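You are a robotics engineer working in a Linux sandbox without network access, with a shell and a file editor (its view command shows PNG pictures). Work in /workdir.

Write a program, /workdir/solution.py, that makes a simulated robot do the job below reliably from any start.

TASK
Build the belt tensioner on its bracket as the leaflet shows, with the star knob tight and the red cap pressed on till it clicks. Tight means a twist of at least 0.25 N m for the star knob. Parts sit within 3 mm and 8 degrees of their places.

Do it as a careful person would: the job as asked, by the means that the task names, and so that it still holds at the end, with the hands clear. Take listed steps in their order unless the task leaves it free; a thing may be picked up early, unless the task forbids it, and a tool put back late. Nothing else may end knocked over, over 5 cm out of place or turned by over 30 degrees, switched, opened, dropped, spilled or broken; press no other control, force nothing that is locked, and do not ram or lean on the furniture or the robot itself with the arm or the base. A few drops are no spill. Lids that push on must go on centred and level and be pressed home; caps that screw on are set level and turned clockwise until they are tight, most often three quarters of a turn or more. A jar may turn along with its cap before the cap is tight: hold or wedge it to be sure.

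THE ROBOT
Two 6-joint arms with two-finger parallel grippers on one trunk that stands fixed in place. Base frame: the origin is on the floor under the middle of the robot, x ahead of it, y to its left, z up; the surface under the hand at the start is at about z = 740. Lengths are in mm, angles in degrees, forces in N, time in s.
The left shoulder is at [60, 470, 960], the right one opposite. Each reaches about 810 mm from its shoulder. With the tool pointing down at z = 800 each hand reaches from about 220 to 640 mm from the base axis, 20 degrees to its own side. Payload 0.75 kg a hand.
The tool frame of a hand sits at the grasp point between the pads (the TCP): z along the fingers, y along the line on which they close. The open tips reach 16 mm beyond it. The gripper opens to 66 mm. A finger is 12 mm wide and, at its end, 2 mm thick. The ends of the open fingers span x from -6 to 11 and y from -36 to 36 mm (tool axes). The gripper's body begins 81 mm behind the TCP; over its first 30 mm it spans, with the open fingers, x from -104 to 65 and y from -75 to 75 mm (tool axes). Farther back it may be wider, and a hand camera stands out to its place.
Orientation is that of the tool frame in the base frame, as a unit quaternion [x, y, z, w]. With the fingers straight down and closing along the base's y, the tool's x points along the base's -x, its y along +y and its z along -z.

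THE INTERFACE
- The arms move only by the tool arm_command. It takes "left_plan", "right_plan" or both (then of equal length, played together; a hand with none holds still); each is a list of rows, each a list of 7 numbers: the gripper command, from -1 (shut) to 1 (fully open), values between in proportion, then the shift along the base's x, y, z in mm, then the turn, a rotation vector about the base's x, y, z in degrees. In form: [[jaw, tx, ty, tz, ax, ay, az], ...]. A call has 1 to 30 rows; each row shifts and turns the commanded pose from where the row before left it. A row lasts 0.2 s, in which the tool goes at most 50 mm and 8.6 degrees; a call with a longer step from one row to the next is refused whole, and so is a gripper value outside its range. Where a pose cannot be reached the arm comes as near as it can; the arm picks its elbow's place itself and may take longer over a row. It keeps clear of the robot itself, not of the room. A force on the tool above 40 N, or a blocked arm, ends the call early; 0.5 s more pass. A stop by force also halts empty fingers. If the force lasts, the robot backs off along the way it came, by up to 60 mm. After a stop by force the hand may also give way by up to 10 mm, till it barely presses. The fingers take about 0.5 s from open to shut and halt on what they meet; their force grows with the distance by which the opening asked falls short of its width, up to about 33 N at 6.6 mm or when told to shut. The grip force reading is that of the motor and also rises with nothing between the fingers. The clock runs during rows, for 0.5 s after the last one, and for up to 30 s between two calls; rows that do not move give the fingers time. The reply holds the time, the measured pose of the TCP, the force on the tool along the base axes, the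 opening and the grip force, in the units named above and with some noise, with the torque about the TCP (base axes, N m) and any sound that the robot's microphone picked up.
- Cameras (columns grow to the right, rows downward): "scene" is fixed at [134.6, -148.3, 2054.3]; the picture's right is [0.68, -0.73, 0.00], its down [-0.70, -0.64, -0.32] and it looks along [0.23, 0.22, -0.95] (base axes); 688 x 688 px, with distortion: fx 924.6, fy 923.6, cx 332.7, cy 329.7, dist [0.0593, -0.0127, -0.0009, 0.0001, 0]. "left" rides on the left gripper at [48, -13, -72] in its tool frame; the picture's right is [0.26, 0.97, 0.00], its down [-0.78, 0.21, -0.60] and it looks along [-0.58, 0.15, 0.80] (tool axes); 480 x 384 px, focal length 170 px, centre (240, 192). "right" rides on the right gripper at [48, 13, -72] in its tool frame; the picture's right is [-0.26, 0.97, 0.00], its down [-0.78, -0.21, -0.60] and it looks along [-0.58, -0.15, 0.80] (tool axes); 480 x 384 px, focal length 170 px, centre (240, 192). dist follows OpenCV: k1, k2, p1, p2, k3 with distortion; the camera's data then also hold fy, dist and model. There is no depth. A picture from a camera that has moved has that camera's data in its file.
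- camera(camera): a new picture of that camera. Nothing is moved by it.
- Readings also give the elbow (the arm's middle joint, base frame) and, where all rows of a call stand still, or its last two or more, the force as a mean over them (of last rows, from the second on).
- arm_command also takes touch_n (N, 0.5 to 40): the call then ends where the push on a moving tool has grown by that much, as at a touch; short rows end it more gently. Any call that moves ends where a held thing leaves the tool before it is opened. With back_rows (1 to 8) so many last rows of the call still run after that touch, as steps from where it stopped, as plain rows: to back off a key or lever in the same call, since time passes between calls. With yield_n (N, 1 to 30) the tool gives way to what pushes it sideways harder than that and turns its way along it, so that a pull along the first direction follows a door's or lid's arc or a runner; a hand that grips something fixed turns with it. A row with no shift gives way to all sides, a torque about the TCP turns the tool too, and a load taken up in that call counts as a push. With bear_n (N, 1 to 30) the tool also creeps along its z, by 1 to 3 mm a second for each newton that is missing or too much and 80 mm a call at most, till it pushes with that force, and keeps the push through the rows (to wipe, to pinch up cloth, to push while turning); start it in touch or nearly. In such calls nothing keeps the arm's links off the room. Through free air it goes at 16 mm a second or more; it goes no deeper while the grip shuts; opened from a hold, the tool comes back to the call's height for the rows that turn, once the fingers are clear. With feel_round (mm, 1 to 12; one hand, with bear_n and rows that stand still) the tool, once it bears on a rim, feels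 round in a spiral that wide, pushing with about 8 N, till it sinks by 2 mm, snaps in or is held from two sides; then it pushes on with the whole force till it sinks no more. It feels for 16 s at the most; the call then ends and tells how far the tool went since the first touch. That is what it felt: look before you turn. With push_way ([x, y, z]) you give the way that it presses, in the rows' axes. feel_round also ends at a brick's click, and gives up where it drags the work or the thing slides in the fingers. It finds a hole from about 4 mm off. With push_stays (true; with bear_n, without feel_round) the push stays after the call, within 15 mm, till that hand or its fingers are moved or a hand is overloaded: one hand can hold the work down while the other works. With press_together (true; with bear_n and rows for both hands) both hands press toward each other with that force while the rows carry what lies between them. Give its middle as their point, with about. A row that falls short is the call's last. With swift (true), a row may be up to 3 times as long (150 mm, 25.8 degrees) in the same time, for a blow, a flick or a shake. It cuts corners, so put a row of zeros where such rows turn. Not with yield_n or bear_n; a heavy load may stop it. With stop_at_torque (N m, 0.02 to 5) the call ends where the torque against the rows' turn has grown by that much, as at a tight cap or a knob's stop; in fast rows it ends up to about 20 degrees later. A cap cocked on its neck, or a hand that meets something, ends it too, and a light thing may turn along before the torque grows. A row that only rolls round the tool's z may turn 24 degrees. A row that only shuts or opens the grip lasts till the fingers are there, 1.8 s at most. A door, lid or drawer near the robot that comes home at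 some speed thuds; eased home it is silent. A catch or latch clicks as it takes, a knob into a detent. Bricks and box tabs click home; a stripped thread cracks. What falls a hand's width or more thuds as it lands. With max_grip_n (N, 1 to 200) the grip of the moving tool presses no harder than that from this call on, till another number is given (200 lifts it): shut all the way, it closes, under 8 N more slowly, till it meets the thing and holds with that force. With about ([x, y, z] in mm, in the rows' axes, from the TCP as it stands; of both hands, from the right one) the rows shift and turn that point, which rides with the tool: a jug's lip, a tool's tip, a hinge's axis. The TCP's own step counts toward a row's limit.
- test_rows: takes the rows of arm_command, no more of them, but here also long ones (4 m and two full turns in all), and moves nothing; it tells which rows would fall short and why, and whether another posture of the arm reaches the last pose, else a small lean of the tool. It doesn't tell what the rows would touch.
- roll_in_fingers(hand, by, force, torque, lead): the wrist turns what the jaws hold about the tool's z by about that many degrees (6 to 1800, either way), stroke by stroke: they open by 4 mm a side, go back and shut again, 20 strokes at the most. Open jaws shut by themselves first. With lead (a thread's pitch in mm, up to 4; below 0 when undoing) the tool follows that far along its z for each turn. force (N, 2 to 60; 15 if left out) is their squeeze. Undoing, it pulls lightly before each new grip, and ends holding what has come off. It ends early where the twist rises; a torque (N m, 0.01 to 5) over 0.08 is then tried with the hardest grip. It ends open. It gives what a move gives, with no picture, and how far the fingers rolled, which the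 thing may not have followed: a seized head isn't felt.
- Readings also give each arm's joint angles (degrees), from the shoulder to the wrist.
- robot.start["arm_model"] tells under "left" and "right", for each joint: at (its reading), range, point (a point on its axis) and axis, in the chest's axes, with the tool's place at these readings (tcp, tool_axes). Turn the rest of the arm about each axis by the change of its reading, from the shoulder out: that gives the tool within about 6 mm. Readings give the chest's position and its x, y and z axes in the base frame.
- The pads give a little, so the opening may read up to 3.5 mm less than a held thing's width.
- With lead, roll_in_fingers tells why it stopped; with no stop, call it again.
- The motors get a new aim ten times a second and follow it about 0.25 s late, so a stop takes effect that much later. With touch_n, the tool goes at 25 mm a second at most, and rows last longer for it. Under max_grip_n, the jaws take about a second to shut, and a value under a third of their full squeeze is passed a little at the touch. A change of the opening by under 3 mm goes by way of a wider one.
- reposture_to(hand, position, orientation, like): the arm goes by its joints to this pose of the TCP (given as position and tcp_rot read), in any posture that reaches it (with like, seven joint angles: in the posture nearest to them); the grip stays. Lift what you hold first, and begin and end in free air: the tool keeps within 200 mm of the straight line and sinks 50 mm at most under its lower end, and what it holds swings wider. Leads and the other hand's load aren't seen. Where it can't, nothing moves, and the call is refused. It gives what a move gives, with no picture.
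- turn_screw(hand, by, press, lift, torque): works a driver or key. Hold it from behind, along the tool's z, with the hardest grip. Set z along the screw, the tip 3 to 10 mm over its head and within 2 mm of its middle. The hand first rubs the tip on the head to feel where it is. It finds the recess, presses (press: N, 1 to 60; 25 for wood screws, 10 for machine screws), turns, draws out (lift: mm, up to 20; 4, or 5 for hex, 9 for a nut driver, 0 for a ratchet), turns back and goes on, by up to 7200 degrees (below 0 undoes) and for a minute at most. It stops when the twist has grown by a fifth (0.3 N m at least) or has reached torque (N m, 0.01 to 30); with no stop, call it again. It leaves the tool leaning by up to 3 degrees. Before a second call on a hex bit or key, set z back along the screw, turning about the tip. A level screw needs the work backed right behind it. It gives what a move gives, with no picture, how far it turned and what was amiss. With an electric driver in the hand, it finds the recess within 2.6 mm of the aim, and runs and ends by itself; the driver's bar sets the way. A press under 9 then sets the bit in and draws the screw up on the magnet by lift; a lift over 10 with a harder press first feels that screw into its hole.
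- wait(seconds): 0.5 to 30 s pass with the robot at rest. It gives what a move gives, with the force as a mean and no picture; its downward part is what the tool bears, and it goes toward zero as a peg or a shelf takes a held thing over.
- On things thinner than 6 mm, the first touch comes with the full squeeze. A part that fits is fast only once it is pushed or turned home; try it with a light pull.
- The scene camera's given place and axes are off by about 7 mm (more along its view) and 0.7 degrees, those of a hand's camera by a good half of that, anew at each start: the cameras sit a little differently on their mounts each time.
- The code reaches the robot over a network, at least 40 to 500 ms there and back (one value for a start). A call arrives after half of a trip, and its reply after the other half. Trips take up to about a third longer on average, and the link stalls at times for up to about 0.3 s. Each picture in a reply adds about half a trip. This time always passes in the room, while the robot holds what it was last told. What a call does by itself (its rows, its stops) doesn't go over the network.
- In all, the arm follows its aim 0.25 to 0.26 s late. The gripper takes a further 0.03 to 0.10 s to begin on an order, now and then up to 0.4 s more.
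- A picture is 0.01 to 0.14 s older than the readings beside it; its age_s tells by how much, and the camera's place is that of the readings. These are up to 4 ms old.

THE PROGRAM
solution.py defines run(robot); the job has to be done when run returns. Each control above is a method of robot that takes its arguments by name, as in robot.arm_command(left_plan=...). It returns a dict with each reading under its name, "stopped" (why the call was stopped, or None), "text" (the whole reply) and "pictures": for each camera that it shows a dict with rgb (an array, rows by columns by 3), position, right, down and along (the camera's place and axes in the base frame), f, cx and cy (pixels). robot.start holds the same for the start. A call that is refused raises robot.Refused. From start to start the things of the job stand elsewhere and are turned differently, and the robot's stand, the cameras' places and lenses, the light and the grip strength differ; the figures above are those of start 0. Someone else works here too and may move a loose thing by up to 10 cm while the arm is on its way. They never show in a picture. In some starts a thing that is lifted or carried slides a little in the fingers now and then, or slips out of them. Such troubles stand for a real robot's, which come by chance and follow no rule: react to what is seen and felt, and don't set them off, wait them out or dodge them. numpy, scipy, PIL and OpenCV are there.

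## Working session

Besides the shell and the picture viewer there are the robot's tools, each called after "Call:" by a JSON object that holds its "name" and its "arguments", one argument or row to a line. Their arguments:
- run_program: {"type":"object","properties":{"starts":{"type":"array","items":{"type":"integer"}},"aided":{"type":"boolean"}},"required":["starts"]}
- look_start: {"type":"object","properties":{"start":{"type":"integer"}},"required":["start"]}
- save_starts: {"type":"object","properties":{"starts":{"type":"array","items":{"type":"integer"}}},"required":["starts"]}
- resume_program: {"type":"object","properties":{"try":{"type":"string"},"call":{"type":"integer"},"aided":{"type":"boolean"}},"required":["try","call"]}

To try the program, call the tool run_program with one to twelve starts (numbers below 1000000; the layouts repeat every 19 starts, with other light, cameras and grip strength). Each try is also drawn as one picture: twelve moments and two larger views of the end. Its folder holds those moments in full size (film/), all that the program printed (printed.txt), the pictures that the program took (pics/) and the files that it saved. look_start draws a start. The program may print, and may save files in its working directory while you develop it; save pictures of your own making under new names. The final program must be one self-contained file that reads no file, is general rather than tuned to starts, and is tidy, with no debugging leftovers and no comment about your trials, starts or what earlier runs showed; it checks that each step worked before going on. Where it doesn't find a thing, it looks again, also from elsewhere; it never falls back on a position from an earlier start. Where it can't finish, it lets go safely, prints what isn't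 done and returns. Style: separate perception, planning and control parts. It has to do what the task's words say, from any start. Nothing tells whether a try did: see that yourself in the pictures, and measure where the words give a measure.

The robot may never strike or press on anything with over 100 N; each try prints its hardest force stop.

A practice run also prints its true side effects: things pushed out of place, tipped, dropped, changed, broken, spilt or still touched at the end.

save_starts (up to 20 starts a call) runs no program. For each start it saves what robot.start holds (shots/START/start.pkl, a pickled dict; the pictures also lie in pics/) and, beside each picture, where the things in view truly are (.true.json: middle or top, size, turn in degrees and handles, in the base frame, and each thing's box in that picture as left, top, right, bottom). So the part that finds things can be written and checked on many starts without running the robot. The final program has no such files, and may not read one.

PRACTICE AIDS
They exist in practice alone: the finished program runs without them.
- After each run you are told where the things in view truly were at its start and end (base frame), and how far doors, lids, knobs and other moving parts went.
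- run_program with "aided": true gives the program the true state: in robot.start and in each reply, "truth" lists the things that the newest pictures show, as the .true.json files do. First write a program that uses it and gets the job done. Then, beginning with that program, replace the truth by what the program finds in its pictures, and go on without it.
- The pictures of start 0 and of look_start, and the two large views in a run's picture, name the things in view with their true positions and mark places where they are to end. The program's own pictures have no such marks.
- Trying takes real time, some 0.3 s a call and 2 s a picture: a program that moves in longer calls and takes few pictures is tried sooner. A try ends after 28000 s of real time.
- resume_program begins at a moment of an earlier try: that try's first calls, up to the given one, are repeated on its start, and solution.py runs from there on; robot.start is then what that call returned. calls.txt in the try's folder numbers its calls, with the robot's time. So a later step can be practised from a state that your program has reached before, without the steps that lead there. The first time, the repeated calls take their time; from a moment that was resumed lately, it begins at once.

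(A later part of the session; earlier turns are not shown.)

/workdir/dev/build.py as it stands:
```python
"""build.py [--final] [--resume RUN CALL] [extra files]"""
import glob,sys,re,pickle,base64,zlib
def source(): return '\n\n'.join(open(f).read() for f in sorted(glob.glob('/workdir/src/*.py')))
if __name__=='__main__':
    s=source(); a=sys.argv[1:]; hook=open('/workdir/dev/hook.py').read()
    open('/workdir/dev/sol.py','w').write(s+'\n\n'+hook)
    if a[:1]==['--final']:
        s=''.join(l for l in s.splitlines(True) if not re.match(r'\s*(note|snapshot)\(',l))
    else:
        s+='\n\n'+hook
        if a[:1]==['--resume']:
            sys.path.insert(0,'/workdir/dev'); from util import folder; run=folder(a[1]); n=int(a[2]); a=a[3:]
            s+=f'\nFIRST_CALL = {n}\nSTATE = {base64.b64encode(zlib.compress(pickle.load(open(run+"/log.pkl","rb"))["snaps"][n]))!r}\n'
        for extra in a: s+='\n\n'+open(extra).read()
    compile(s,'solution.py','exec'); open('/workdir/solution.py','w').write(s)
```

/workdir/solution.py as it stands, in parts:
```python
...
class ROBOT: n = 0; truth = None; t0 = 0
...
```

```bash
cd /workdir && cat src/55_sight* src/60_planning*
```

```text
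# =====================================================================================
# Perception: what is known of the bench, and what a hand's picture adds to it
# =====================================================================================


class Bench:
    """The bracket, what stands behind it, the loose parts and those already mounted."""

    def __init__(self):
        self.bracket = None
        self.backdrop = []
        self.loose = []
        self.mounted = []
        self.refuted = []  # sightings that a close look did not bear out

    def known(self, kind):
        return [part for part in self.loose if part.kind is kind]

    def needed(self, kind):
        return sum(step.kind is kind for step in STEPS[len(self.mounted):])

    def complete(self):
        return self.bracket is not None and all(len(self.known(kind)) >= self.needed(kind) for kind in EDGES_OF)

    def take_in(self, view):
        """Brings what is known up to date with a plan view."""
        if self.bracket is None:
            self.bracket = view.bracket()
        if self.bracket is not None:
            self.loose = [part for part in self.loose if view.bareness(part.middle) < 0.98]
            for part in view.parts(self.bracket):
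                if self.needed(part.kind) and all(other.kind is not part.kind or apart(part.middle, other.middle) > 30
                                                  for other in self.loose + self.refuted):
                    self.loose.append(part)

    def besides(self, part):
        """The loose parts other than this one, under whatever name it may have been listed."""
        return [other for other in self.loose if part is None or apart(other.middle, part.middle) > 20]

    def mount(self, part):
        self.mounted.append(part)
        self.loose = [other for other in self.besides(part) if self.needed(other.kind)]

    def place_of(self, step):
        x, y, _ = self.bracket[:3, 3]
        if step.on_axle:
            x, y, _ = apply(self.mounted[1].frame, (AXLE_AT, 0.0, 0.0))
        return pose((x, y, BENCH + step.seat), rot_z(ARM_YAW))

    def posts(self, left_out=None):
        """Upright cylinders (x, y, radius, top) that enclose everything on the bench."""
        posts = list(self.backdrop)
        for part in self.besides(left_out) + self.mounted:
            for hull, (_, _, radius, _) in zip(part.hulls(), part.cylinders()):
                posts.append((*hull[:, :2].mean(0), radius, hull[:, 2].max()))
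        if self.bracket is not None:
            plate = [(x, y, 20.0, PLATE_TOP + 3) for x in (-30, 0, 30) for y in np.linspace(-115, 25, 6)]
            posts += [(*self.bracket[:2, 3] + (x, y), radius, BENCH + top) for x, y, radius, top in
                      plate + [(0.0, 0.0, POST_RADIUS, STUD_TOP), (0.0, -PIN_AT, 7.0, PIN_TOP)]]
        return np.array(posts).reshape(-1, 4)


class Sight:
    """One picture of a hand's camera."""

    def __init__(self, picture, calibration, joints, gap):
        self.picture, self.calibration, self.joints, self.gap = picture, calibration, joints, gap
        self._place_camera()

    def _place_camera(self):
        self.tool = self.calibration.tool(self.joints)
        self.picture.camera = self.calibration.camera(self.tool)

    def hidden(self, hulls, margin):
        return self.picture.cover(finger_hulls(self.tool, self.gap) + list(hulls), margin)

    def gauge_fingers(self):
        seen = self.calibration.learn_from_fingers(self.picture, self.gap)
        self._place_camera()
        return seen

    def gauge_bracket(self, bracket, hiding, span=6):
        self._place_camera()
        seen = self.calibration.learn_from_bracket(self.picture, self.hidden(hiding, 4), self.joints, bracket, span)
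        self._place_camera()
        return seen

    def match(self, part, models, spread, span=0, spins=(0,), hiding=()):
        """How well the picture bears a part out, and the frame in which it does so best.

        spread tells how far the given frame may be off; the first search goes over span pixels
        and over the given spins about the part's axis.
        """
        camera, pivot = self.picture.camera, part.middle

        def view(step):
            return replace(camera, frame=inverse(nudged(part.frame, step, pivot)) @ camera.frame)

        spread = np.array(spread, float)
        fit = EdgeFit(self.picture, self.hidden(hiding, 2), models[part.kind], view,
                      np.diag(spread ** 2) if spread.ndim == 1 else spread @ spread.T)
        if span:
            fit.sweep(span, [np.r_[np.zeros(3), spin * part.axis] for spin in spins])
        fit.refine()
        return fit.support if fit.matched > 18 else 0.0, nudged(part.frame, fit.unknowns, pivot)

    def measure(self, part, models, spread, span=0, spins=(0,), hiding=()):
        """The part's frame as the picture shows it, or None."""
        support, frame = self.match(part, models, spread, span, spins, hiding)
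        return frame if support > 0.6 else None

    def measure_loose(self, sighting, span, lift, tilt, hiding):
        """The frame of a part on the bench, whichever way it lies, or None."""
        kind, options = sighting.kind, []
        spins, spin = {KNOB: KNOB_SPINS, ARM: (-5, 0, 5)}.get(kind, (0,)), 0.01 if kind.round else 14.0
        for guess in [sighting] + sighting.look_alikes():
            spread = linalg.block_diag(15.0, 15.0, lift, np.c_[np.diag((tilt, tilt, spin)), spin * guess.axis])
            support, frame = self.match(guess, EDGES_OF, spread, span, spins, hiding)
            if support > (0.75 if guess.upright else 0.62) and frame[2, 3] > BENCH - 4:
                options.append((-support, levelled(frame, frame[2, 3]) if Part(kind, frame).upright else frame))
        return cheapest(options)

    def plan_view(self, hiding):
        """The bench round the hand."""
        x, y = self.tool[:2, 3]
        area = (max(WORK_AREA[0], x - 260), min(WORK_AREA[1], x + 260), y - 260, y + 260)
        return PlanView(self.picture, self.hidden(hiding, 4), area)


def gauge_all(sights, bracket, hiding):
    """Calibrates a hand from several pictures, the highest first; tells whether enough of them fit."""
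    sights, counts = sorted(sights, key=lambda sight: -sight.tool[2, 3] * sight.gap), []
    for gauge in (Sight.gauge_fingers, lambda sight: sight.gauge_bracket(bracket, hiding, 20)):
        left = sights
        for _ in range(2):
            left = [sight for sight in left if not gauge(sight)]
        counts.append(len(sights) - len(left))
    return min(counts) >= 2
# =====================================================================================
# Planning
# =====================================================================================

JOINT_LOW = np.array([-75.0, -60.0, 24.0, -100.0, 13.0, -171.0])
JOINT_HIGH = np.array([100.0, 69.5, 160.0, 100.0, 120.0, 171.0])
JOINT_EASE = np.array([5.0, 7.0, 22.0, 25.0, 14.0, 10.0])  # closer than this to a limit costs
PARK = np.array([-10.0, -10.0, 100.0, 0.0, 90.0])
RAISE = np.array([0.0, -1.0, 0.3, 0.0, 0.7, 0.0]) / 8  # lifts a hand that is far out by about 1 mm
LEANS = (27, 21, 32, 15, 36, 8, 40, 0, -10, -20)
FAR_LEANS = (-30, -38, 44, -44, -47, -50, -53)
BEST_LEAN = 25.0  # the camera looks straight down on the fingertips
CLEAREST_PIXEL = (240.0, 140.0)
LOOK_HEIGHT = 50.0
MOST_SLANT = 0.23  # the slope of the line on which the fingers close
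CATCH_TURN = 40.0  # the turn within which the knob's thread takes
STROKE_STEP = 10  # the turn from one pose of a stroke to the next


def clearance(points, posts):
    """The least distance of any of the points from the posts."""
    if not len(posts):
        return math.inf
    aside = np.linalg.norm(points[:, None, :2] - posts[:, :2], axis=2) - posts[:, 2]
    return float(np.maximum(aside, points[:, None, 2] - posts[:, 3]).min())


def shortfall(points, posts, margin):
    """How far the points have to rise to clear the bench and the posts by a margin."""
    near = np.linalg.norm(points[:, None, :2] - posts[:, :2], axis=2) < posts[:, 2] + margin
    return float((np.where(near, posts[:, 3], BENCH).max(1, initial=BENCH) - points[:, 2]).max()) + margin


def posts_round(frame, posts, height):
    """The posts that rise that high above a mounted part's foot, other than its own."""
    return posts[(np.linalg.norm(posts[:, :2] - frame[:2, 3], axis=1) > 4) & (posts[:, 3] > frame[2, 3] + height)]


def posture_cost(joints):
    """Zero for an easy posture, infinite for one that the arm cannot take."""
    if joints is None:
        return math.inf
    margins = np.minimum(joints - JOINT_LOW, JOINT_HIGH - joints)
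    return math.inf if margins.min() < 0 else 3 * float((np.maximum(0, 1 - margins / JOINT_EASE) ** 2).sum())


def beyond_platform(hand, joints, gap):
    """How far each point of the hand is ahead of and above the robot's base, as the robot reckons."""
    return apply(hand.linkage.tool(joints), hand_points(gap))[:, ::2] - (PLATFORM_FRONT, PLATFORM_TOP)


def platform_shortfall(hand, joints, gap):
    ahead, above = beyond_platform(hand, joints, gap).T - (PLATFORM_BERTH + 12)
    return -above[ahead < 0].min(initial=math.inf)


def crowding_cost(hand, joints, posts, gaps=(FULL_GAP,)):
    """Zero where the hand has ample room and nothing has gone wrong, infinite where it would touch something."""
    tool = hand.calibration.tool(joints)
    body = apply(tool, BODY_POINTS)
    posts = posts[np.linalg.norm(posts[:, :2] - tool[:2, 3], axis=1) < 240]
    room = min(clearance(apply(tool, finger_points(*gaps)), posts), clearance(body, posts) - 2,
               body[:, 2].min() - BENCH - 2,
               np.linalg.norm(beyond_platform(hand, joints, max(gaps)).clip(0), axis=1).min() - PLATFORM_BERTH)
    misgivings = sum(max(0.0, 1 - abs(joints - mishap).max() / 30) for mishap in hand.mishaps)
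    return math.inf if room < 2 else 4 * max(0.0, 1 - room / 14) ** 2 + 2 * misgivings


@dataclass
class Grip:
    """A way to hold a part: yaw is the tool's turn in the part's frame."""
    hand: "Hand"
    handle: Handle
    lean: float
    yaw: float

    @property
    def blind(self):
        """Whether the camera sees the part from too low to measure it."""
        return self.lean < min(LEANS)

    def tool(self, frame):
        handle, lean = self.handle, math.radians(self.lean)
        height = handle.floor + handle.depth * math.cos(lean) + TIP_WIDTH / 2 * abs(math.sin(lean))
        return frame @ tool_at(np.array([handle.at, 0.0, height]), self.lean, self.yaw, handle.depth)

    def rate(self, frame, posts, rise, twist=0.0):
        """The joints for the part at that frame, and the cost of coming down to it and turning it there."""
        tool = self.tool(frame)
        joints = self.hand.calibration.joints(tool)
        cost = posture_cost(joints) if abs(tool[2, 1]) < MOST_SLANT else math.inf
        for other in [shifted(frame, rise * UP)] + [frame @ pose(rotation=rot_z(-twist))] * bool(twist):
            if cost < math.inf:
                then = self.hand.calibration.joints(self.tool(other))
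                cost += math.inf if then is None or abs(then - joints).max() > 70 else 0.3 * posture_cost(then)
        if cost < math.inf:
            cost += crowding_cost(self.hand, joints, posts, (self.handle.opening, self.handle.width))
        return joints, cost


@dataclass
class Transfer:
    grip: Grip
    goal: np.ndarray
    cost: float
    mounts: bool


def best_transfer(hands, part, posts, goal, step=None):
    """The cheapest way to carry a part in one grip to its place in a step, or to a spot on the bench."""
    best, goal_posts, rise, twist = None, posts, LOOK_HEIGHT, 0.0
    handles = BAR_HANDLES + [AXLE_HANDLE] if part.kind is ARM else [part.kind.handle, part.kind.handle.sparing()]
    if step:
        handles, goal_posts = handles[:-1], posts_round(goal, posts, 12.0)
        rise, twist = step.entry + 20 - step.seat, CATCH_TURN * (part.kind is KNOB)
    posts = posts[posts[:, 3] > part.position[2] + 5]
    for handle, lean, hand in itertools.product(handles, LEANS if step else LEANS + FAR_LEANS, hands):
        toll = (abs(lean - BEST_LEAN) / 30) ** 1.5 + 0.3 * hand.parked + handle.toll
        if best and toll > best.cost:
            continue
        grips = [Grip(hand, handle, lean, yaw) for yaw in range(0, 360, handle.yaw_step)]
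        picks = [(grip, *grip.rate(part.frame, posts, LOOK_HEIGHT)) for grip in grips]
        picks = [pick for pick in picks if pick[2] < math.inf]
        places = [(grip, *grip.rate(goal, goal_posts, rise, twist)) for grip in grips if picks]
        for (grip, start, first), (placed, end, second) in itertools.product(picks, places):
            if second < math.inf and (part.kind is not ARM or placed is grip):
                cost = toll + first + 1.5 * second + abs(end - start).max() / 250
                if not best or cost < best.cost:
                    best = Transfer(grip, goal @ pose(rotation=rot_z(placed.yaw - grip.yaw)), cost, bool(step))
    return best


def free_spots(kind, posts):
    """Places on bare bench where a part could be put down, each with the room round it."""
    yaws = range(0, 360, 30) if kind is ARM else (0,)
    for x, y, yaw in itertools.product(np.arange(290.0, 620.0, 25.0), np.arange(-350.0, 351.0, 25.0), yaws):
        part = Part(kind, pose((x, y, BENCH), rot_z(yaw)) @ pose((-kind.handle.at, 0.0, 0.0)))
        feet = apply(part.frame, [(cx, cy, 0.0) for cx, cy, _, _ in part.cylinders()])
        room = clearance(feet, posts) - kind.radius
        if room > 22:
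            yield part, room


def next_transfer(hands, part, posts, goal, step):
    """The next carry that brings a part nearer its place: straight there, or to a spot on the bench."""
    best = best_transfer(hands, part, posts, goal, step)
    if best and best.cost < 3.0:
        return best
    nearest = [min(hands, key=lambda hand: hand.distance(place)) for place in (part.middle, goal[:3, 3])]

    def awkwardness(entry):
        spot, room = entry
        return (sum(((hand.distance(spot.middle) - 530) / 70) ** 2 for hand in nearest)
                + apart(spot.middle, part.middle) / 200 - min(room, 50) / 10)

    for spot, _ in sorted(free_spots(part.kind, posts), key=awkwardness)[:120 if part.kind is ARM else 6]:
        onward = best_transfer(hands, spot, posts, goal, step)
        if not onward or (best and onward.cost + 2.0 > best.cost):
            continue
        first = best_transfer(hands, part, posts, spot.frame)
        if first and (not best or 0.6 * first.cost + onward.cost + 1.5 < best.cost):
            best = replace(first, cost=0.6 * first.cost + onward.cost + 1.5)
    return best


def plan_transfer(hands, bench, part, step):
    """The next carry for a step, or None. For a part that is boxed in, the hand goes closer by other things."""
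    transfers = (next_transfer(hands, part, bench.posts(part) - (0, 0, closer, closer), bench.place_of(step), step)
                 for closer in (0.0, 3.0, 6.0))
    return next(filter(None, transfers), None)


def plan_set_down(hand, posts):
    """A near spot where the hand can put down what it holds, or None."""
    held, options = hand.held, []
    spots = sorted(free_spots(held.kind, posts), key=lambda entry: apart(entry[0].middle, held.middle))
    for (spot, room), turned in itertools.product(spots[:300], (0, -40, 40)):
        frame = spot.frame if held.kind is ARM else pose(spot.position, rot_z(heading(held.frame[:3, 0]) + turned))
        joints = hand.calibration.joints(frame @ inverse(hand.hold))
        if posture_cost(joints) < math.inf:
            options.append((posture_cost(joints) + crowding_cost(hand, joints, posts) - min(room, 50) / 20
                            + apart(spot.middle, held.middle) / 100 + abs(joints - hand.joints).max() / 100, frame))
    return cheapest(options)


def plan_stroke(hands, knob, posts):
    """The grips along the longest easy clockwise turn of the knob, or None."""
    posts, options = posts[posts[:, 3] > knob.position[2] + KNOB.height + 5], []
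    for hand, lean in itertools.product(hands, (0, -8, -15, -22, -30, -38, 10, 20, 30)):
        grips = [Grip(hand, KNOB.handle, lean, yaw) for yaw in range(360, 0, -STROKE_STEP)]
        rated = [grip.rate(knob.frame, posts, 30.0) for grip in grips]
        for first, count in itertools.product(range(len(grips)), (7, 10, 13, 16, 19)):
            chosen = np.arange(first, first + count) % len(grips)
            cost = max(rated[number][1] for number in chosen)
            if cost < math.inf and abs(np.diff([rated[number][0] for number in chosen], axis=0)).max() < 25:
                options.append((cost + 12 / count + abs(lean) / 60 + 0.3 * hand.parked,
                                [grips[number] for number in chosen]))
    return cheapest(options)


def plan_press(hands, part, posts):
    """A grip that sets the fingertips on a mounted part, on either side of its post; or None."""
    gap = {CAP: 4.0, IDLER: 40.0}.get(part.kind, 15.0 if part.kind in (BUSH, SPACER) else 22.0)
    handle, options = Handle(gap, part.kind.height, 0.0, PIN_AT * (part.kind is ARM)), []
    posts = posts_round(part.frame, posts, part.kind.height - 2)
    for hand, lean, yaw in itertools.product(hands, LEANS, range(0, 360, 180 if part.kind is ARM else 15)):
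        grip = Grip(hand, handle, lean, yaw)
        options.append((grip.rate(part.frame, posts, LOOK_HEIGHT)[1] + abs(lean) / 30 + 0.3 * hand.parked, grip))
    return cheapest(options)


def plan_route(hand, goal, posts):
    """Joint waypoints over everything, from above the hand's place to above the goal.

    A load is carried no higher than it has to be.
    """
    gap = hand.gap if hand.held else FULL_GAP
    points, margin = hand_points(gap), 28.0
    if hand.held:
        points, margin = np.vstack([points] + Part(hand.held.kind, hand.hold).hulls()), 19.0
    stations = np.linspace(hand.aim, goal, int((abs(goal - hand.aim) / (2, 2, 3, 7, 5, 8)).max()) + 2)
    tools = np.array([hand.calibration.tool(joints) for joints in stations])
    lifts = np.array([max(shortfall(apply(tool, points), posts, margin), platform_shortfall(hand, joints, gap))
                      for tool, joints in zip(tools, stations)])
    fixed = [0, -1] if hand.held else slice(None)
    lifts[fixed] = np.maximum(lifts[fixed], 0.0)
    gaps = np.linalg.norm(tools[:, None, :2, 3] - tools[:, :2, 3], axis=2)
    lifts = (tools[:, 2, 3] + lifts - 0.7 * gaps).max(1) - tools[:, 2, 3] if hand.held else (lifts - 0.5 * gaps).max(1)
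    route = []
    for station, tool, lift in zip(stations, tools, lifts):
        joints = hand.calibration.joints(shifted(tool, lift * UP))
        easy = posture_cost(joints) < math.inf and abs(joints - station).max() < 45
        route.append(joints if easy else station + max(lift, 0.0) * RAISE)
    return route


def plan_view(hand, point, posts, lean=BEST_LEAN, aside=None, target=None):
    """Joints for an easy posture with the fingertips at a point and any target well in view, or None."""
    outward, options = heading(point - hand.linkage.shoulder), []
    for tilt, turned in itertools.product(LEANS + FAR_LEANS[:2], range(-180, 180, 15)):
        tool = tool_at(point, tilt, outward + turned)
        joints = hand.calibration.joints(tool)
        cost = posture_cost(joints) + abs(tilt - lean) / 15
        if cost < math.inf:
            cost += abs(joints - hand.joints).max() / 200 if aside is None else abs(wrapped(turned - aside)) / 30
            if target is not None:
                cost += (length(hand.calibration.camera(tool).project(target) - CLEAREST_PIXEL) / 90) ** 4
            options.append((cost + crowding_cost(hand, joints, posts), joints))
    return cheapest(options)
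```

```bash
cd /workdir && cat src/70_control* src/80_scout*
```

```text
# =====================================================================================
# Control
# =====================================================================================

DROOP = np.array([0.0, 1.4, 0.7, 0.0, 0.3, 0.0])  # how far joints hang behind their command
STICTION = np.array([0.1, 0.9, 0.3, 0.12, 0.2, 0.12])  # how far friction holds them back
TAKE_UP = np.array([0.12, 0.15, 0.45, 0.4, 0.5, 0.4])  # the turn over which friction builds up
SCATTER = np.array([0.05, 0.12, 0.15, 0.1, 0.12, 0.1])  # how much their place of rest varies
WANDER = np.array([0.5, 0.5, 0.8, 0.08, 0.08, 0.08])  # how much the commanded pose seems to shift in a move
ROW_SHIFT, ROW_TURN, MOST_ROWS = 46.0, 8.4, 30
CARRYING_PACE = 24.0  # mm in a row


class Trouble(Exception):
    """A step did not work."""


class Lag:
    """Learns how far an arm comes to rest from its command.

    Rows only shift the commanded pose, so that has to be estimated too, along with each joint's friction.
    """

    def __init__(self, linkage):
        self.linkage, self.friction = linkage, STICTION
        self.doubt = np.diag(np.r_[np.zeros(6), 0.05 + 0.15 * STICTION] ** 2)  # of the pose, then of the friction
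        self.drag = np.zeros(6)  # the share of its friction that each joint has taken up, and which way

    def command_for(self, joints):
        return joints - DROOP * gravity_loads(joints) + self.friction * self.drag

    def moved(self, change):
        self.drag = np.clip(self.drag + change / TAKE_UP, -1.0, 1.0)

    def forget(self):
        self.drag = np.zeros(6)
        self.doubt[:6, :6] += np.diag((12 * WANDER) ** 2)

    def learn(self, command, joints):
        """Takes in where a command has left the arm; gives a better estimate of that command."""
        self.doubt[:6, :6] += np.diag(WANDER ** 2)
        effects = np.c_[np.linalg.pinv(self.linkage.rates(joints)), np.diag(self.drag)]
        gain = self.doubt @ effects.T @ np.linalg.inv(effects @ self.doubt @ effects.T + np.diag(SCATTER ** 2))
        change = gain @ (command - self.command_for(joints))
        self.friction = np.clip(self.friction + change[6:], 0.5 * STICTION, STICTION + 0.3)
        self.doubt -= gain @ effects @ self.doubt
        return command - effects[:, :6] @ change[:6]


class Hand:
    """One arm with its gripper and camera. Moves are queued as rows and then sent."""

    def __init__(self, robot, name, sounds):
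        self.robot, self.name, self.sounds = robot, name, sounds
        shoulder = np.add(robot.start["arm_model"][name]["point"][1], robot.start["chest position"])
        self.linkage = Linkage(shoulder.round())
        self.calibration = Calibration(self.linkage, Camera.of(robot.start["pictures"][name]))
        self.calibrated = self.pressing = self.parked = False
        self.held = self.grip = None  # the part in the fingers, and how it was taken
        self.hold = self.first_hold = None  # its frame in the tool's: now, and when it was taken
        self.mishaps = []  # the postures in which something went wrong
        self.jaw, self.rows = 1.0, []
        self.lag, self.misreading = Lag(self.linkage), np.zeros(6)
        self._read(robot.start)
        self._assume_command()

    @property
    def tool(self):
        return self.calibration.tool(self.joints)

    def distance(self, point):
        return apart(point, self.linkage.shoulder)

    def inward(self, point):
        """The level direction from a point toward the shoulder."""
        return np.r_[(self.linkage.shoulder - point)[:2], 0.0] / self.distance(point)

    def twist(self, point):
        """The torque on the tool about the vertical through a point, in N m."""
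        return self.moment[2] + np.cross(self.tool[:3, 3] - point, self.force)[2] / 1000

    def _read(self, reply):
        self.reading = pose(reply[f"{self.name}_position"],
                            Rotation.from_quat(reply[f"{self.name}_tcp_rot"]).as_matrix())
        self.gap = reply[f"{self.name}_finger_gap"]
        self.force, self.moment = reply[f"{self.name}_force"], reply[f"{self.name}_moment"]
        self.joints = np.delete(reply[f"{self.name}_joint angles"], 2)
        self.sounds += re.findall(r"[a-z]+", str(reply.get("heard") or ""))
        self._locate()

    def _locate(self):
        joints = self.linkage.joints(nudged(self.reading, self.misreading))
        if joints is not None and abs(joints - self.joints).max() < 10:
            self.joints = joints
        if not self.pressing:
            self.aim = self.joints
        if self.held:
            self.held.frame = self.tool @ self.hold

    def _assume_command(self):
        self.lag.forget()
        self.aim = self.joints
        self.command = self.sent = self.lag.command_for(self.joints)

    def look(self):
        reply = self.robot.camera(camera=self.name)
        picture = Picture(reply["pictures"][self.name])
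        self.misreading = difference(picture.camera.frame @ inverse(self.linkage.mount), self.reading)
        self._locate()
        return Sight(picture, self.calibration, self.joints, self.gap)

    def _queue_commands(self, commands, pace):
        """Cuts a path of commanded joint angles into as few rows as the pace allows."""
        path = [self.command]
        for command in commands:
            count = int(abs(command - path[-1]).max() / min(0.5, pace / 40)) + 2
            path += list(np.linspace(path[-1], command, count)[1:])
        tools = [self.linkage.tool(joints) for joints in path]
        start = tools[0]
        for here, ahead in zip(tools[1:], tools[2:] + [None]):
            if ahead is None or (np.linalg.norm(difference(ahead, start).reshape(2, 3), axis=1) > (pace, ROW_TURN)).any():
                step, start = difference(here, start), here
                if abs(step).max() > 1e-4:
                    self.rows.append([self.jaw, *step.tolist()])
        self.command = path[-1]

    def queue(self, route, pace=ROW_SHIFT):
        """Queues a move through the given joint readings; a slow one first takes up the friction."""
        commands = []
        for joints in route:
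            self.lag.moved(joints - self.aim)
            if not commands and pace < CARRYING_PACE:
                self._queue_commands([self.lag.command_for(self.aim)], ROW_SHIFT)
            commands.append(self.lag.command_for(joints))
            self.aim = joints
        self._queue_commands(commands, pace)

    def queue_lines(self, tools, pace=ROW_SHIFT):
        """Queues straight moves of the tool from pose to pose."""
        route, start = [self.aim], self.calibration.tool(self.aim)
        for tool in tools:
            way = difference(tool, start)
            count = int(max(length(way[:3]) / 20, length(way[3:]) / 8)) + 1
            for step in range(1, count + 1):
                joints = self.calibration.joints(nudged(start, way * step / count))
                if joints is None or abs(joints[5]) > 174.5 or abs(joints - route[-1]).max() > 60:
                    raise Trouble(f"the {self.name} hand cannot go straight on from here")
                route.append(joints)
            start = tool
        self.queue(route[1:], pace)

    def queue_rise(self, height):
        try:
            self.queue_lines([shifted(self.calibration.tool(self.aim), height * UP)], 14.0)
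        except Trouble:
            self.queue([self.aim + height * RAISE], 14.0)

    def queue_gap(self, gap, rows=0):
        self.jaw = float(np.clip(2 * gap / FULL_GAP - 1, -1.0, 1.0))
        self.rows += [[self.jaw] + [0.0] * 6 for _ in range(rows)]

    def queue_slack(self):
        """Takes the command back to where the hand is, so that it presses no more."""
        self.aim, self.lag.drag, self.pressing = self.joints, np.zeros(6), False
        self._queue_commands([self.lag.command_for(self.joints)], ROW_SHIFT)

    def drop_queue(self):
        self.rows, self.command = [], self.sent

    def send(self):
        """Plays the queued rows; tells whether they ran to their end."""
        rows, self.rows, self.sent = self.rows or [[self.jaw] + [0.0] * 6], [], self.command
        for first in range(0, len(rows), MOST_ROWS):
            try:
                reply = self.robot.arm_command(**{f"{self.name}_plan": rows[first:first + MOST_ROWS]})
            except self.robot.Refused as refusal:
                self._assume_command()
                raise Trouble(f"the {self.name} arm refused a move: {refusal}") from refusal
            self._read(reply)
            stopped = bool(reply["stopped"]) or any("out of reach" in key for key in reply)
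            dropped = self.held and self.gap < self.grip.handle.width - 7
            if stopped or dropped:
                self._assume_command()
            if dropped:
                name, self.held = self.held.kind.name, None
                raise Trouble(f"the {name} has slipped out of the fingers")
            if stopped:
                return False
        if not self.pressing:
            self.command = self.sent = self.lag.learn(self.command, self.joints)
        return True

    def travel(self, joints, posts):
        """Goes over everything to the given joint readings."""
        if joints is None or (joints < JOINT_LOW - 3).any() or (joints > JOINT_HIGH + 3).any():
            raise Trouble(f"the {self.name} hand cannot reach there")
        route = plan_route(self, joints, posts)
        for leg in (route[:1], route[1:], [joints]):
            self.queue(leg, CARRYING_PACE if self.held else ROW_SHIFT)
        self.send()
        off = difference(self.calibration.tool(joints), self.tool)
        if length(off[:3]) > 30 or length(off[3:]) > 6:
            raise Trouble(f"the {self.name} arm was stopped on its way")

    def settle(self, tool, tolerance, pace, tries=4):
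        """Moves straight to a pose, again and again till the tool is there."""
        for _ in range(tries):
            self.queue_lines([tool], pace)
            if not self.send() or length(tool[:3, 3] - self.tool[:3, 3]) < tolerance:
                break

    def push(self, tools, pace):
        """Commands poses that the hand may be kept from; tells whether that went without a stop."""
        self.queue_lines(tools, pace)
        self.pressing = True
        return self.send()
# =====================================================================================
# The job: looking for things
# =====================================================================================

# Views of the bracket: how far short of it and how high, the tool's lean and turn, the gap.
CALIBRATION_VIEWS = ((30.0, 100.0, -15.0, 180.0, 34.0), (20.0, 80.0, 27.0, 60.0, FULL_GAP),
                     (60.0, 150.0, 20.0, 20.0, FULL_GAP), (0.0, 70.0, 27.0, 20.0, 52.0))
SEARCH_SPOTS = [np.array([x, y, BENCH]) for x in (330.0, 560.0) for y in (-450, -270, -90, 90, 270, 450)]
LYING_FLAT, PROPPED_UP = (0.6, 0.2), (6.0, 12.0)  # how far a loose part's height and tilt may be off


class Scout:
    """Moves the hands so that the cameras can see."""

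    def __init__(self, robot, hands, bench):
        self.robot, self.hands, self.bench = robot, hands, bench

    def park(self, hand):
        if not hand.parked:
            hand.queue_gap(FULL_GAP)
            hand.travel(np.r_[PARK, np.clip(hand.joints[5], -160, 160)], self.bench.posts())
            hand.parked = True

    def engage(self, hand):
        """Gives the bench to one hand alone."""
        for other in self.hands:
            if other is not hand:
                self.park(other)
        hand.parked = False
        if not hand.calibrated and self.bench.bracket is not None:
            self.calibrate(hand)

    def calibrate(self, hand):
        bracket, posts, sights = self.bench.bracket, self.bench.posts(), []
        middle = apply(bracket, (0.0, np.mean(PLATE_Y), 0.0))
        beyond = max(0.0, hand.distance(middle) - 660.0)
        for short, height, lean, aside, gap in CALIBRATION_VIEWS:
            point = middle + (beyond + short) * hand.inward(middle) + height * UP
            point[2] += max(0.0, shortfall(point[None], posts, 60.0) - 28.0)
            joints = plan_view(hand, point, posts, lean, aside)
            if joints is not None:
                hand.queue_gap(gap)
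                hand.travel(joints, posts)
                sights.append(hand.look())
        hand.calibrated = gauge_all(sights, bracket, hulls_of(self.bench.mounted))
        note('calibrate', hand.name, fits(10), hand.calibration.errors[:24])
        if not hand.calibrated:
            hand.calibration = Calibration(hand.linkage, hand.calibration.lens)
            raise Trouble(f"the {hand.name} hand does not see the bracket")

    def look_at(self, hand, point, height, short=0.0):
        """A picture from that height, taken that far short of the point or as near as the arm reaches."""
        self.engage(hand)
        posts = self.bench.posts()
        for back in np.arange(short, 300.0, 25.0):
            joints = plan_view(hand, np.r_[point[:2], BENCH + height] + back * hand.inward(point), posts, target=point)
            if joints is not None:
                break
        hand.queue_gap(FULL_GAP)
        hand.travel(joints, posts)
        return hand.look()

    def scene_view(self):
        picture = Picture(self.robot.camera(camera="scene")["pictures"]["scene"])
        hands = [apply(hand.tool, hand_points(FULL_GAP)) for hand in self.hands]
        return PlanView(picture, picture.cover(hulls_of(self.bench.mounted) + hands, 1))

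    def overview(self):
        for hand in self.hands:
            self.park(hand)
        view = self.scene_view()
        self.bench.backdrop = view.backdrop()
        self.bench.take_in(view)
        note('overview', None if self.bench.bracket is None else self.bench.bracket[:2, 3], listing(self.bench.loose))

    def search(self, satisfied, near=None):
        """Looks from ever other places till the bench is known well enough; tells whether it is."""
        spots = sorted(SEARCH_SPOTS, key=lambda spot: (spot[1] < 0, abs(spot[1])) if near is None else apart(spot, near))
        for spot in [near] * (near is not None) + [None] + spots:
            if satisfied():
                break
            if spot is None:
                self.overview()
            else:
                hand = min(self.hands, key=lambda hand: hand.distance(spot) + 100 * hand.parked)
                self.bench.take_in(self.look_at(hand, spot, 125.0).plan_view(hulls_of(self.bench.mounted)))
                note('searched', spot, listing(self.bench.loose))
        return satisfied()

    def survey(self):
        """Finds the bracket and what else can be seen, and calibrates the hands while the bracket is bare."""
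        if self.bench.bracket is None:
            before_parking = self.scene_view()
            self.overview()
            if not self.bench.complete():
                self.bench.take_in(before_parking)
            if not self.search(lambda: self.bench.bracket is not None):
                raise Trouble("the bracket is not to be seen")
            first = (self.bench.known(STEPS[0].kind) + [Part(BUSH, self.bench.bracket)])[0]
            for hand in sorted(self.hands, key=lambda hand: -hand.distance(first.position)):
                self.engage(hand)
        if not self.bench.complete():
            self.overview()

    def locate(self, sight, part, span):
        """Measures a loose part, which may have been moved; forgets it if the picture does not show it."""
        hiding = hulls_of(self.bench.mounted)
        view = sight.plan_view(hiding)
        sightings = [part] + [other for other in view.parts(self.bench.bracket) if other.kind is part.kind]
        self.bench.take_in(view)
        self.bench.loose = [other for other in self.bench.loose if other is not part]
        for (lift, tilt), sighting in itertools.product((LYING_FLAT, PROPPED_UP), sightings):
            frame = sight.measure_loose(sighting, span if sighting is part else 10, lift, tilt, hiding)
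            note('locate', part.kind.name, best_fit(1 + len(sighting.look_alikes())), sighting.position, None if frame is None else difference(frame, sighting.frame), truth_of(part.kind.name))
            if frame is not None:
                part.frame = frame
                self.bench.loose = [part] + self.bench.besides(part)
                return True
        self.bench.refuted.append(part)
        return False
```

```bash
cd /workdir && cat src/85_carry* src/90_job*
```

```text
# =====================================================================================
# The job: taking, carrying and putting down
# =====================================================================================


class Porter:
    """Brings loose parts into a hand."""

    def __init__(self, scout):
        self.scout, self.hands, self.bench = scout, scout.hands, scout.bench
        self.last_seen = {}

    def check_hold(self, hand, sight):
        """Measures how the part really lies in the fingers."""
        part = hand.held
        part.frame = sight.tool @ hand.first_hold
        closing = sight.tool[:3, 1]
        axes = np.c_[np.cross(closing, part.axis), closing, part.axis]
        spread = linalg.block_diag(axes * (4.0, 1.0, 1.5), axes * (0.7, 2.0, 0.01 if part.kind.round else 4.0))
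        frame = sight.measure(part, LIFTED_EDGES_OF, spread, 16)
        note('hold', fits(), hand.gap, None if frame is None else difference(frame, part.frame).reshape(2, 3) @ axes)
        if frame is None:
            raise Trouble(f"the {part.kind.name} does not lie right in the fingers")
        hand.hold, part.frame = inverse(sight.tool) @ frame, frame

    def close_on(self, part, grip):
        """Comes down round a part and takes it."""
        hand, tool = grip.hand, grip.tool(part.frame)
        hand.queue_gap(grip.handle.opening)
        if grip.handle.floor:
            hand.settle(tool, 1.6, 10.0)
        else:
            hand.settle(shifted(tool, 2.5 * UP), 1.8, 10.0)
            hand.push([shifted(tool, -2.0 * UP)], 4.0)
        note('at grip', difference(hand.tool, tool))
        held_up = hand.tool[2, 3] - tool[2, 3]
        if held_up > 15 or apart(hand.tool[:3, 3], tool[:3, 3]) > 6:
            raise Trouble(f"the fingers did not get down round the {part.kind.name}")
        if hand.pressing or held_up > 3:
            hand.queue_slack()
        hand.pressing = True
        hand.queue_gap(0.0, 2)
        shut = hand.send()
        note('closed', hand.gap, ROBOT.last[hand.name + '_gripper_force'], difference(hand.tool, tool))
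        if not shut or abs(hand.gap + 1.0 - grip.handle.width) > 4.5:
            raise Trouble(f"the fingers missed the {part.kind.name}")
        hold = inverse(hand.tool) @ shifted(part.frame, max(0.0, held_up - 4) * UP)
        hold[1, 3] -= apply(hold, (grip.handle.at, 0.0, grip.handle.floor))[1]
        hand.held, hand.grip, hand.hold, hand.first_hold = part, grip, hold, hold

    def pick(self, part, grip):
        """Lifts a part off the bench; tells whether it still lay where it was."""
        hand, was = grip.hand, part.middle
        above = (AXLE_TOP - COLLAR_TOP if grip.handle is AXLE_HANDLE else part.kind.height) - grip.handle.floor + 14
        hand.travel(hand.calibration.joints(shifted(grip.tool(part.frame), above * UP)), self.bench.posts())
        if not grip.blind and not (self.scout.locate(hand.look(), part, 12) and apart(part.middle, was) < 5):
            return False
        self.close_on(part, grip)
        self.bench.loose, before = self.bench.besides(part), hand.tool
        hand.queue_slack()
        hand.queue_rise(24.0)
        if not hand.send() or hand.tool[2, 3] < before[2, 3] + 8:
            hand.held = None
            raise Trouble(f"the {part.kind.name} does not come up with the hand")
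        if not grip.blind and grip.handle is not AXLE_HANDLE:
            self.check_hold(hand, hand.look())
        return True

    def release(self, hand, rise):
        """Lets go without a jerk and draws the fingers up."""
        hand.held = None
        hand.queue_slack()
        hand.queue_gap(min(FULL_GAP, hand.gap + 17.0), 2)
        hand.queue_rise(rise)
        hand.queue_gap(FULL_GAP, 1)
        hand.send()

    def put_down(self, hand, spot):
        if spot is None:
            raise Trouble(f"there is no room to put the {hand.held.kind.name} down")
        part, tool = hand.held, spot @ inverse(hand.hold)
        hand.travel(hand.calibration.joints(shifted(tool, 19.0 * UP)), self.bench.posts())
        hand.settle(shifted(tool, 6.0 * UP), 3.0, 8.0)
        hand.push([shifted(tool, -3.5 * UP)], 4.0)
        note('put down', part.position)
        self.release(hand, 40.0)
        part.frame = levelled(part.frame, BENCH)
        self.bench.loose.insert(0, part)

    def plan(self, part, step):
        """The next carry, with its hand calibrated and free to work; or None."""
        while True:
            transfer = plan_transfer(self.hands, self.bench, part, step)
            hand = transfer.grip.hand if transfer else min(self.hands, key=lambda hand: hand.distance(part.middle))
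            note('plan', step.kind.name, hand.name, transfer and (transfer.grip.lean, transfer.grip.yaw, transfer.goal[:3, 3], round(transfer.cost, 2)))
            if hand.calibrated:
                return hand, transfer
            self.scout.engage(hand)

    def approach(self, part, step):
        """Takes a close look at a part, if possible from above the grip that is to take it."""
        hand, transfer = self.plan(part, step)
        if not transfer or transfer.grip.blind or transfer.grip.handle is AXLE_HANDLE:
            return hand, self.scout.look_at(hand, part.middle, 85.0)
        self.scout.engage(hand)
        hand.queue_gap(FULL_GAP)
        hand.travel(hand.calibration.joints(shifted(transfer.grip.tool(part.frame), LOOK_HEIGHT * UP)),
                    self.bench.posts())
        return hand, hand.look()

    def fetch(self, step):
        """Gets the step's part into a hand that can mount it; gives the hand and the part's goal."""
        kind = step.kind
        for _ in range(8):
            last = self.last_seen.get(step)
            if not self.scout.search(lambda: self.bench.known(kind), last and last.middle):
                raise Trouble(f"no {kind.name} is to be seen")
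            part = self.last_seen[step] = self.bench.known(kind)[0]
            hand, sight = self.approach(part, step)
            if not self.scout.locate(sight, part, 40):
                continue
            taker, transfer = self.plan(part, step)
            if not transfer:
                self.bench.loose = []
                raise Trouble(f"no hand can take the {kind.name} where it lies")
            if taker is hand and self.pick(part, transfer.grip):
                if transfer.mounts:
                    return hand, transfer.goal
                self.put_down(hand, transfer.goal)
        raise Trouble(f"the {kind.name} could not be taken")
# =====================================================================================
# The job: mounting the parts
# =====================================================================================

TIGHT = 0.25  # N m
FREE_TURN, MOST_TURN = 1400.0, 2700.0  # a little short of the length of the knob's thread, and well beyond it
LIGHT_PUSH, HARD_PUSH = 10.0, 24.0  # how far the command may lie beyond a loose part, and beyond the cap
MOST_PROUD = 3.0  # how far above its seat a part may seem to be
ATTEMPTS = 8  # at one step


class Thread:
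    """How far the knob has been turned down the stud, and the twists that this took."""

    def __init__(self):
        self.turned, self.twists = 0.0, []

    @property
    def height(self):
        return BENCH + STUD_TOP - 0.5 - THREAD_PITCH * self.turned / 360

    def _loads(self):
        """The twists beyond that of running free."""
        return np.array(self.twists) - min(0.1, np.median(self.twists[:5] or [0.0]))

    def runs_free(self, further):
        return self.turned + further < FREE_TURN and (self._loads()[-1:] < TIGHT / 2).all()

    def is_tight(self):
        """Whether more than one twist has passed the measure, by a fair margin in all."""
        margins = np.maximum(self._loads() - TIGHT, 0.0)
        return np.count_nonzero(margins) > 1 and margins.sum() > TIGHT / 2


class Job:
    def __init__(self, robot):
        self.bench, self.sounds = Bench(), []
        self.hands = [Hand(robot, name, self.sounds) for name in ("left", "right")]
        self.carried_for = None  # the last step whose part has been on its way to its post
        self.thread = Thread()
        self.scout = Scout(robot, self.hands, self.bench)
        self.porter = Porter(self.scout)

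    def able_hands(self):
        return [hand for hand in self.hands if hand.calibrated]

    def clicked(self):
        """Whether the cap was heard to click home, and not to come off again."""
        return [sound for sound in self.sounds if sound in ("snap", "click", "pop")][-1:] in (["snap"], ["click"])

    def take_aim(self, hand, step, goal):
        """Measures the held part and its post in one picture; gives the part's goal anew."""
        sight, mounted = hand.look(), self.bench.mounted
        sight.gauge_bracket(self.bench.bracket, hulls_of(mounted + [hand.held]))
        note('bracket', fits(), difference(sight.tool @ hand.hold, hand.held.frame)[:3])
        self.porter.check_hold(hand, sight)
        if step.on_axle:
            self.gauge_arm(sight, mounted[2:] + [hand.held])
        return pose(self.bench.place_of(step)[:3, 3], goal[:3, :3])

    def gauge_arm(self, sight, hiding):
        arm = self.bench.mounted[1]
        frame = sight.measure(arm, EDGES_OF, (0.5, 0.5, 0.2, 0.1, 0.1, 0.7), hiding=hulls_of(hiding))
        note('arm', fits(), None if frame is None else difference(frame, arm.frame))
        if frame is not None:
            arm.frame = levelled(frame, arm.position[2])

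    def lower(self, hand, goal, entry, floor):
        """Lets the held part down its post, wiggling it where it sticks; tells whether it got down."""
        part = hand.held
        level = shifted(hand.tool, np.r_[goal[:2, 3], 0.0] - part.position)
        steer, stalls, height = 0.4 * (part.position[:2] - goal[:2, 3]), 0, part.position[2]
        for count in range(30):
            before, off = part.position[2], apart(goal[:3, 3], part.position)
            if before < floor + 1.2 + min(3.0, 1.5 * stalls) or stalls > 5:
                break
            aiming = count < 4 and before > entry + 2.5 and off > 1.0 and not stalls
            stride = 3.0 if aiming else 14.0 if before < entry - 5 and not stalls else 8.0
            centre = np.r_[steer, max(before - stride, floor - 4.5) - 0.5 * stalls]
            wiggle = [rot_z(angle)[:, 0] * (0.4 + 0.4 * stalls) for angle in range(0, 360, 60) if stalls]
            for aside in wiggle:
                hand.queue_lines([shifted(level, centre + aside)], 3.0)
            hand.push([shifted(level, centre)], 3.0)
            steer = np.clip(steer + 0.5 * (goal[:2, 3] - part.position[:2]), -4.0, 4.0)
            stalls = stalls + 1 if height - part.position[2] < 1.0 and not aiming else 0
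            height = min(height, part.position[2])
            note('down', centre[2] - floor, part.position - np.r_[goal[:2, 3], floor], hand.force)
        return part.position[2] < floor + 5.0

    def start_thread(self, hand, goal):
        """Turns the knob on the stud's end; tells whether it then holds against a light pull."""
        turned = [nudged(hand.tool, np.r_[-5.0 * UP, -angle * UP], goal[:3, 3])
                  for angle in np.linspace(0.0, CATCH_TURN, 7)]
        hand.push(turned, 6.0)
        before, self.thread = hand.tool, Thread()
        hand.push([shifted(before, 9.0 * UP)], 3.0)
        note('pull', hand.tool[2, 3] - before[2, 3], hand.force)
        return hand.tool[2, 3] - before[2, 3] < 4.5

    def press(self, hand, most):
        """Pushes down ever harder, till the cap clicks or the hand is that far behind its command."""
        start = hand.tool
        for push in np.arange(6.0, 90.0, 3.0):
            if self.clicked() or push - (start[2, 3] - hand.tool[2, 3]) > most:
                break
            if not hand.push([shifted(start, -push * UP)], 3.0):
                break
            note('press', push, hand.tool[:3, 3] - start[:3, 3], hand.force)

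    def seat(self, hand, step, goal):
        """Brings the held part down its post and lets go of it."""
        part = hand.held
        floor = BENCH + {KNOB: STUD_TOP - 0.5, CAP: step.seat + 1.5}.get(step.kind, step.seat + step.fall)

        def tool_over(height):
            return shifted(goal, (step.entry + height - step.seat) * UP) @ inverse(hand.hold)

        hand.travel(hand.calibration.joints(tool_over(19.0)), self.bench.posts())
        goal = self.take_aim(hand, step, goal)
        for attempt in range(6):
            hand.settle(tool_over(8.0), 3.0, 6.0)
            goal = self.take_aim(hand, step, goal)
            off = difference(part.frame, goal)
            if attempt % 2 == 0 and max(length(off[:2]), length(off[3:5])) > 2.5:
                continue
            note('off', difference(part.frame, goal))
            snapshot('aligned')
            if self.lower(hand, goal, BENCH + step.entry, floor) and (step.kind is not KNOB
                                                                      or self.start_thread(hand, goal)):
                break
            hand.queue_slack()
            hand.queue_rise(BENCH + step.entry + 9 - part.position[2])
            hand.send()
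        else:
            raise Trouble(f"the {step.kind.name} does not go on")
        if step.kind is CAP:
            self.press(hand, HARD_PUSH)
        self.porter.release(hand, max(step.entry + BENCH - floor, step.kind.height) - hand.grip.handle.floor + 12)
        part.frame = levelled(pose(goal[:3, 3], part.frame[:3, :3]), goal[2, 3])
        return part

    def stroke(self, hand, knob, tools):
        """Turns the knob along the poses till it is tight or the fingers slide; gives the poses passed."""
        thread = self.thread
        piece = len(tools) if thread.runs_free(STROKE_STEP * len(tools)) else 3
        hand.settle(tools[0], 2.5, 10.0, 2)
        hand.queue_gap(0.0, 2)
        for first in range(1, len(tools), piece):
            passed = tools[:first + piece]
            hand.push(passed[first:], ROW_SHIFT)
            thread.turned += STROKE_STEP * (len(passed) - first)
            note('turned', thread.turned, hand.twist(knob.position), hand.gap, hand.force, difference(hand.tool, passed[-1]))
            if hand.gap < KNOB.handle.width - 7:
                raise Trouble("the star knob is not between the fingers")
            thread.twists.append(hand.twist(knob.position))
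            if thread.is_tight() or apart(hand.tool[:3, 3], passed[-1][:3, 3]) > 4:
                break
        return passed

    def tighten(self, knob):
        """Turns the knob down stroke by stroke."""
        grips = plan_stroke(self.able_hands(), knob, self.bench.posts(knob))
        if not grips:
            raise Trouble("no hand can turn the star knob")
        hand, thread, passed = grips[0].hand, self.thread, []
        note('stroke', hand.name, grips[0].lean, len(grips))
        self.scout.engage(hand)
        posts = np.vstack([self.bench.posts(knob), (*knob.position[:2], KNOB.radius, BENCH + STUD_TOP + KNOB.height)])
        hand.travel(hand.calibration.joints(shifted(grips[0].tool(knob.frame), 30.0 * UP)), posts)
        hand.look().gauge_bracket(self.bench.bracket, hulls_of(self.bench.mounted + [knob]))
        note('bracket', fits())
        while not thread.is_tight() and thread.turned < MOST_TURN:
            proud = max(0.0, thread.height - knob.position[2])
            deeper = min(4.0, max(0.0, thread.turned - 1900.0) / 100)
            hand.queue_slack()
            hand.queue_gap(KNOB.handle.width + 15.0, 2)
            hand.queue_lines(passed[::-1])
            passed = self.stroke(hand, knob, [shifted(grip.tool(knob.frame), (proud - deeper) * UP) for grip in grips])
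        self.porter.release(hand, 30.0)
        if not thread.is_tight():
            self.thread = Thread()
            raise Trouble("the star knob does not get tight")

    def standing_proud(self, part, step):
        """How far a part that has been let go stands above its seat, or None if it is not seen on its post."""
        hand = min(self.able_hands(), key=lambda hand: hand.distance(part.position) + 200 * hand.parked)
        post = cylinder_points(0.0, 0.0, POST_RADIUS, step.entry - step.seat - step.kind.height)
        hiding = [part.position + step.kind.height * UP + post] * int(post[-1, 2] > 0)
        spread = (0.6, 0.6, 8.0, 5.0 if step.kind is ARM else 1.0, 1.0, 0.01 if step.kind.round else 10.0)
        spins = KNOB_SPINS if step.kind is KNOB else (0,)
        for height, short in ((60.0, 90.0), (50.0, 50.0)):
            sight = self.scout.look_at(hand, part.middle, step.entry + height, short)
            sight.gauge_bracket(self.bench.bracket, hulls_of(self.bench.mounted + [part]))
            for lift in np.arange(0.0, step.entry - step.seat + 1, 12.0):
                lifted = Part(part.kind, shifted(part.frame, lift * UP))
                frame = sight.measure(lifted, MOUNTED_EDGES_OF, spread, 8, spins, [] if lift else hiding)
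                note('seated', fits(2), None if frame is None else difference(frame, part.frame), truth_of(part.kind.name))
                if frame is not None and frame[2, 3] > part.position[2] - 5:
                    return Part(part.kind, frame).middle[2] - part.middle[2]
        return None

    def tamp(self, part, step, proud):
        """Presses a part down its post with the fingertips; gives how proud it then feels."""
        grip = plan_press(self.able_hands(), part, self.bench.posts(part))
        if not grip:
            raise Trouble(f"no hand can press on the {part.kind.name}")
        hand, tool = grip.hand, grip.tool(part.frame)
        above = max(proud, step.entry - step.seat - part.kind.height)
        self.scout.engage(hand)
        hand.queue_gap(grip.handle.width)
        hand.travel(hand.calibration.joints(shifted(tool, (above + 30) * UP)), self.bench.posts(part))
        hand.look().gauge_bracket(self.bench.bracket, hulls_of(self.bench.mounted + [part]))
        for height in above, proud:
            hand.settle(shifted(tool, (height + 4) * UP), 1.2, 8.0)
        self.press(hand, HARD_PUSH if part.kind is CAP else LIGHT_PUSH)
        proud = hand.tool[2, 3] - tool[2, 3]
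        note('EVENT tamped', proud)
        self.porter.release(hand, above - proud + 20)
        return proud

    def mount(self, step):
        """Gets a step's part onto its post, unless it is there already, and makes sure that it is home."""
        part = Part(step.kind, self.bench.place_of(step))
        if self.carried_for is not step or self.standing_proud(part, step) is None:
            hand, goal = self.porter.fetch(step)
            self.carried_for = step
            self.sounds.clear()
            part = self.seat(hand, step, goal)
        if step.kind is KNOB:
            snapshot('tighten')
            self.tighten(part)
        proud = self.standing_proud(part, step)
        if proud is None:
            raise Trouble(f"the {step.kind.name} is not to be seen on its post")
        if step.kind is CAP and not self.clicked():
            self.tamp(part, step, proud)
            if not self.clicked():
                raise Trouble("the retaining cap has not clicked")
        if step.kind not in (KNOB, CAP) and proud > MOST_PROUD and self.tamp(part, step, proud) > MOST_PROUD:
            raise Trouble(f"the {step.kind.name} is stuck on its post")
        self.bench.mount(part)

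    def make_safe(self, hand):
        """Ends a hand's push, lifts it and puts down what it holds; lets go of what holds it back."""
        for _ in range(ATTEMPTS):
            with contextlib.suppress(Trouble):
                hand.mishaps.append(hand.joints)
                hand.drop_queue()
                hand.queue_slack()
                if not hand.held:
                    hand.queue_gap(min(FULL_GAP, hand.gap + 17.0), 2)
                hand.queue_rise(20.0)
                if not hand.send():
                    hand.held = None
                    continue
                if hand.held:
                    self.porter.put_down(hand, plan_set_down(hand, self.bench.posts()))
                return

    def run(self):
        troubles = collections.Counter()
        while len(self.bench.mounted) < len(STEPS) and ATTEMPTS not in troubles.values():
            step = STEPS[len(self.bench.mounted)]
            snapshot(step.kind.name)
            try:
                self.scout.survey()
                self.mount(step)
            except Trouble as trouble:
                print(f"Trouble: {trouble}.")
                snapshot('trouble')
                troubles[step] += 1
                self.bench.refuted.clear()
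                for hand in self.hands:
                    if not hand.parked:
                        self.make_safe(hand)
        for hand in self.hands:
            with contextlib.suppress(Trouble):
                self.scout.park(hand)
        undone = [step.kind.name for step in STEPS[len(self.bench.mounted):]]
        print(f"Not done: fitting the {', '.join(undone)}." if undone else "The tensioner is built.")


def run(robot):
    Job(robot).run()
```

```bash
cd /workdir && python3 dev/build.py --final && awk 'length>120{print FILENAME": "FNR": "length}' solution.py && cat > dev/lint.py <<'E'
import ast,re,builtins,sys,collections
s=open('/workdir/solution.py').read(); t=ast.parse(s)
words=collections.Counter(re.findall(r'[A-Za-z_]\w*',re.sub(r'""".*?"""|#[^\n]*','',s,flags=re.S)))
defs=set()
for n in ast.walk(t):
    if isinstance(n,(ast.FunctionDef,ast.ClassDef)): defs.add(n.name)
    elif isinstance(n,ast.Name) and isinstance(n.ctx,ast.Store): defs.add(n.id)
    elif isinstance(n,ast.Attribute) and isinstance(n.ctx,ast.Store): defs.add(n.attr)
    elif isinstance(n,ast.arg): defs.add(n.arg)
    elif isinstance(n,ast.alias): defs.add((n.asname or n.name).split('.')[0])
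    elif isinstance(n,ast.ExceptHandler) and n.name: defs.add(n.name)
print('once:',[d for d in defs if words[d]<2])
print('undefined:',{n.id for n in ast.walk(t) if isinstance(n,ast.Name) and n.id not in defs and not hasattr(builtins,n.id)})
for f in ast.walk(t):
    if isinstance(f,ast.FunctionDef):
        st={n.id for n in ast.walk(f) if isinstance(n,ast.Name) and isinstance(n.ctx,ast.Store)}|{a.arg for a in f.args.args}
        ld={n.id for n in ast.walk(f) if isinstance(n,ast.Name) and isinstance(n.ctx,ast.Load)}
        if st-ld-{'_','self'}: print(f.name,st-ld-{'_','self'})
print(re.findall(r'note\(|snapshot|fits\(|best_fit|listing|truth|ROBOT|open\(',s))
E
python3 dev/lint.py
```

```text
solution.py: 1408: 122
solution.py: 1581: 121
once: []
undefined: set()
washer_edges {'eye'}
bearing_edges {'eye'}
idler_edges {'eye'}
lifted_cap_edges {'eye'}
[]
```

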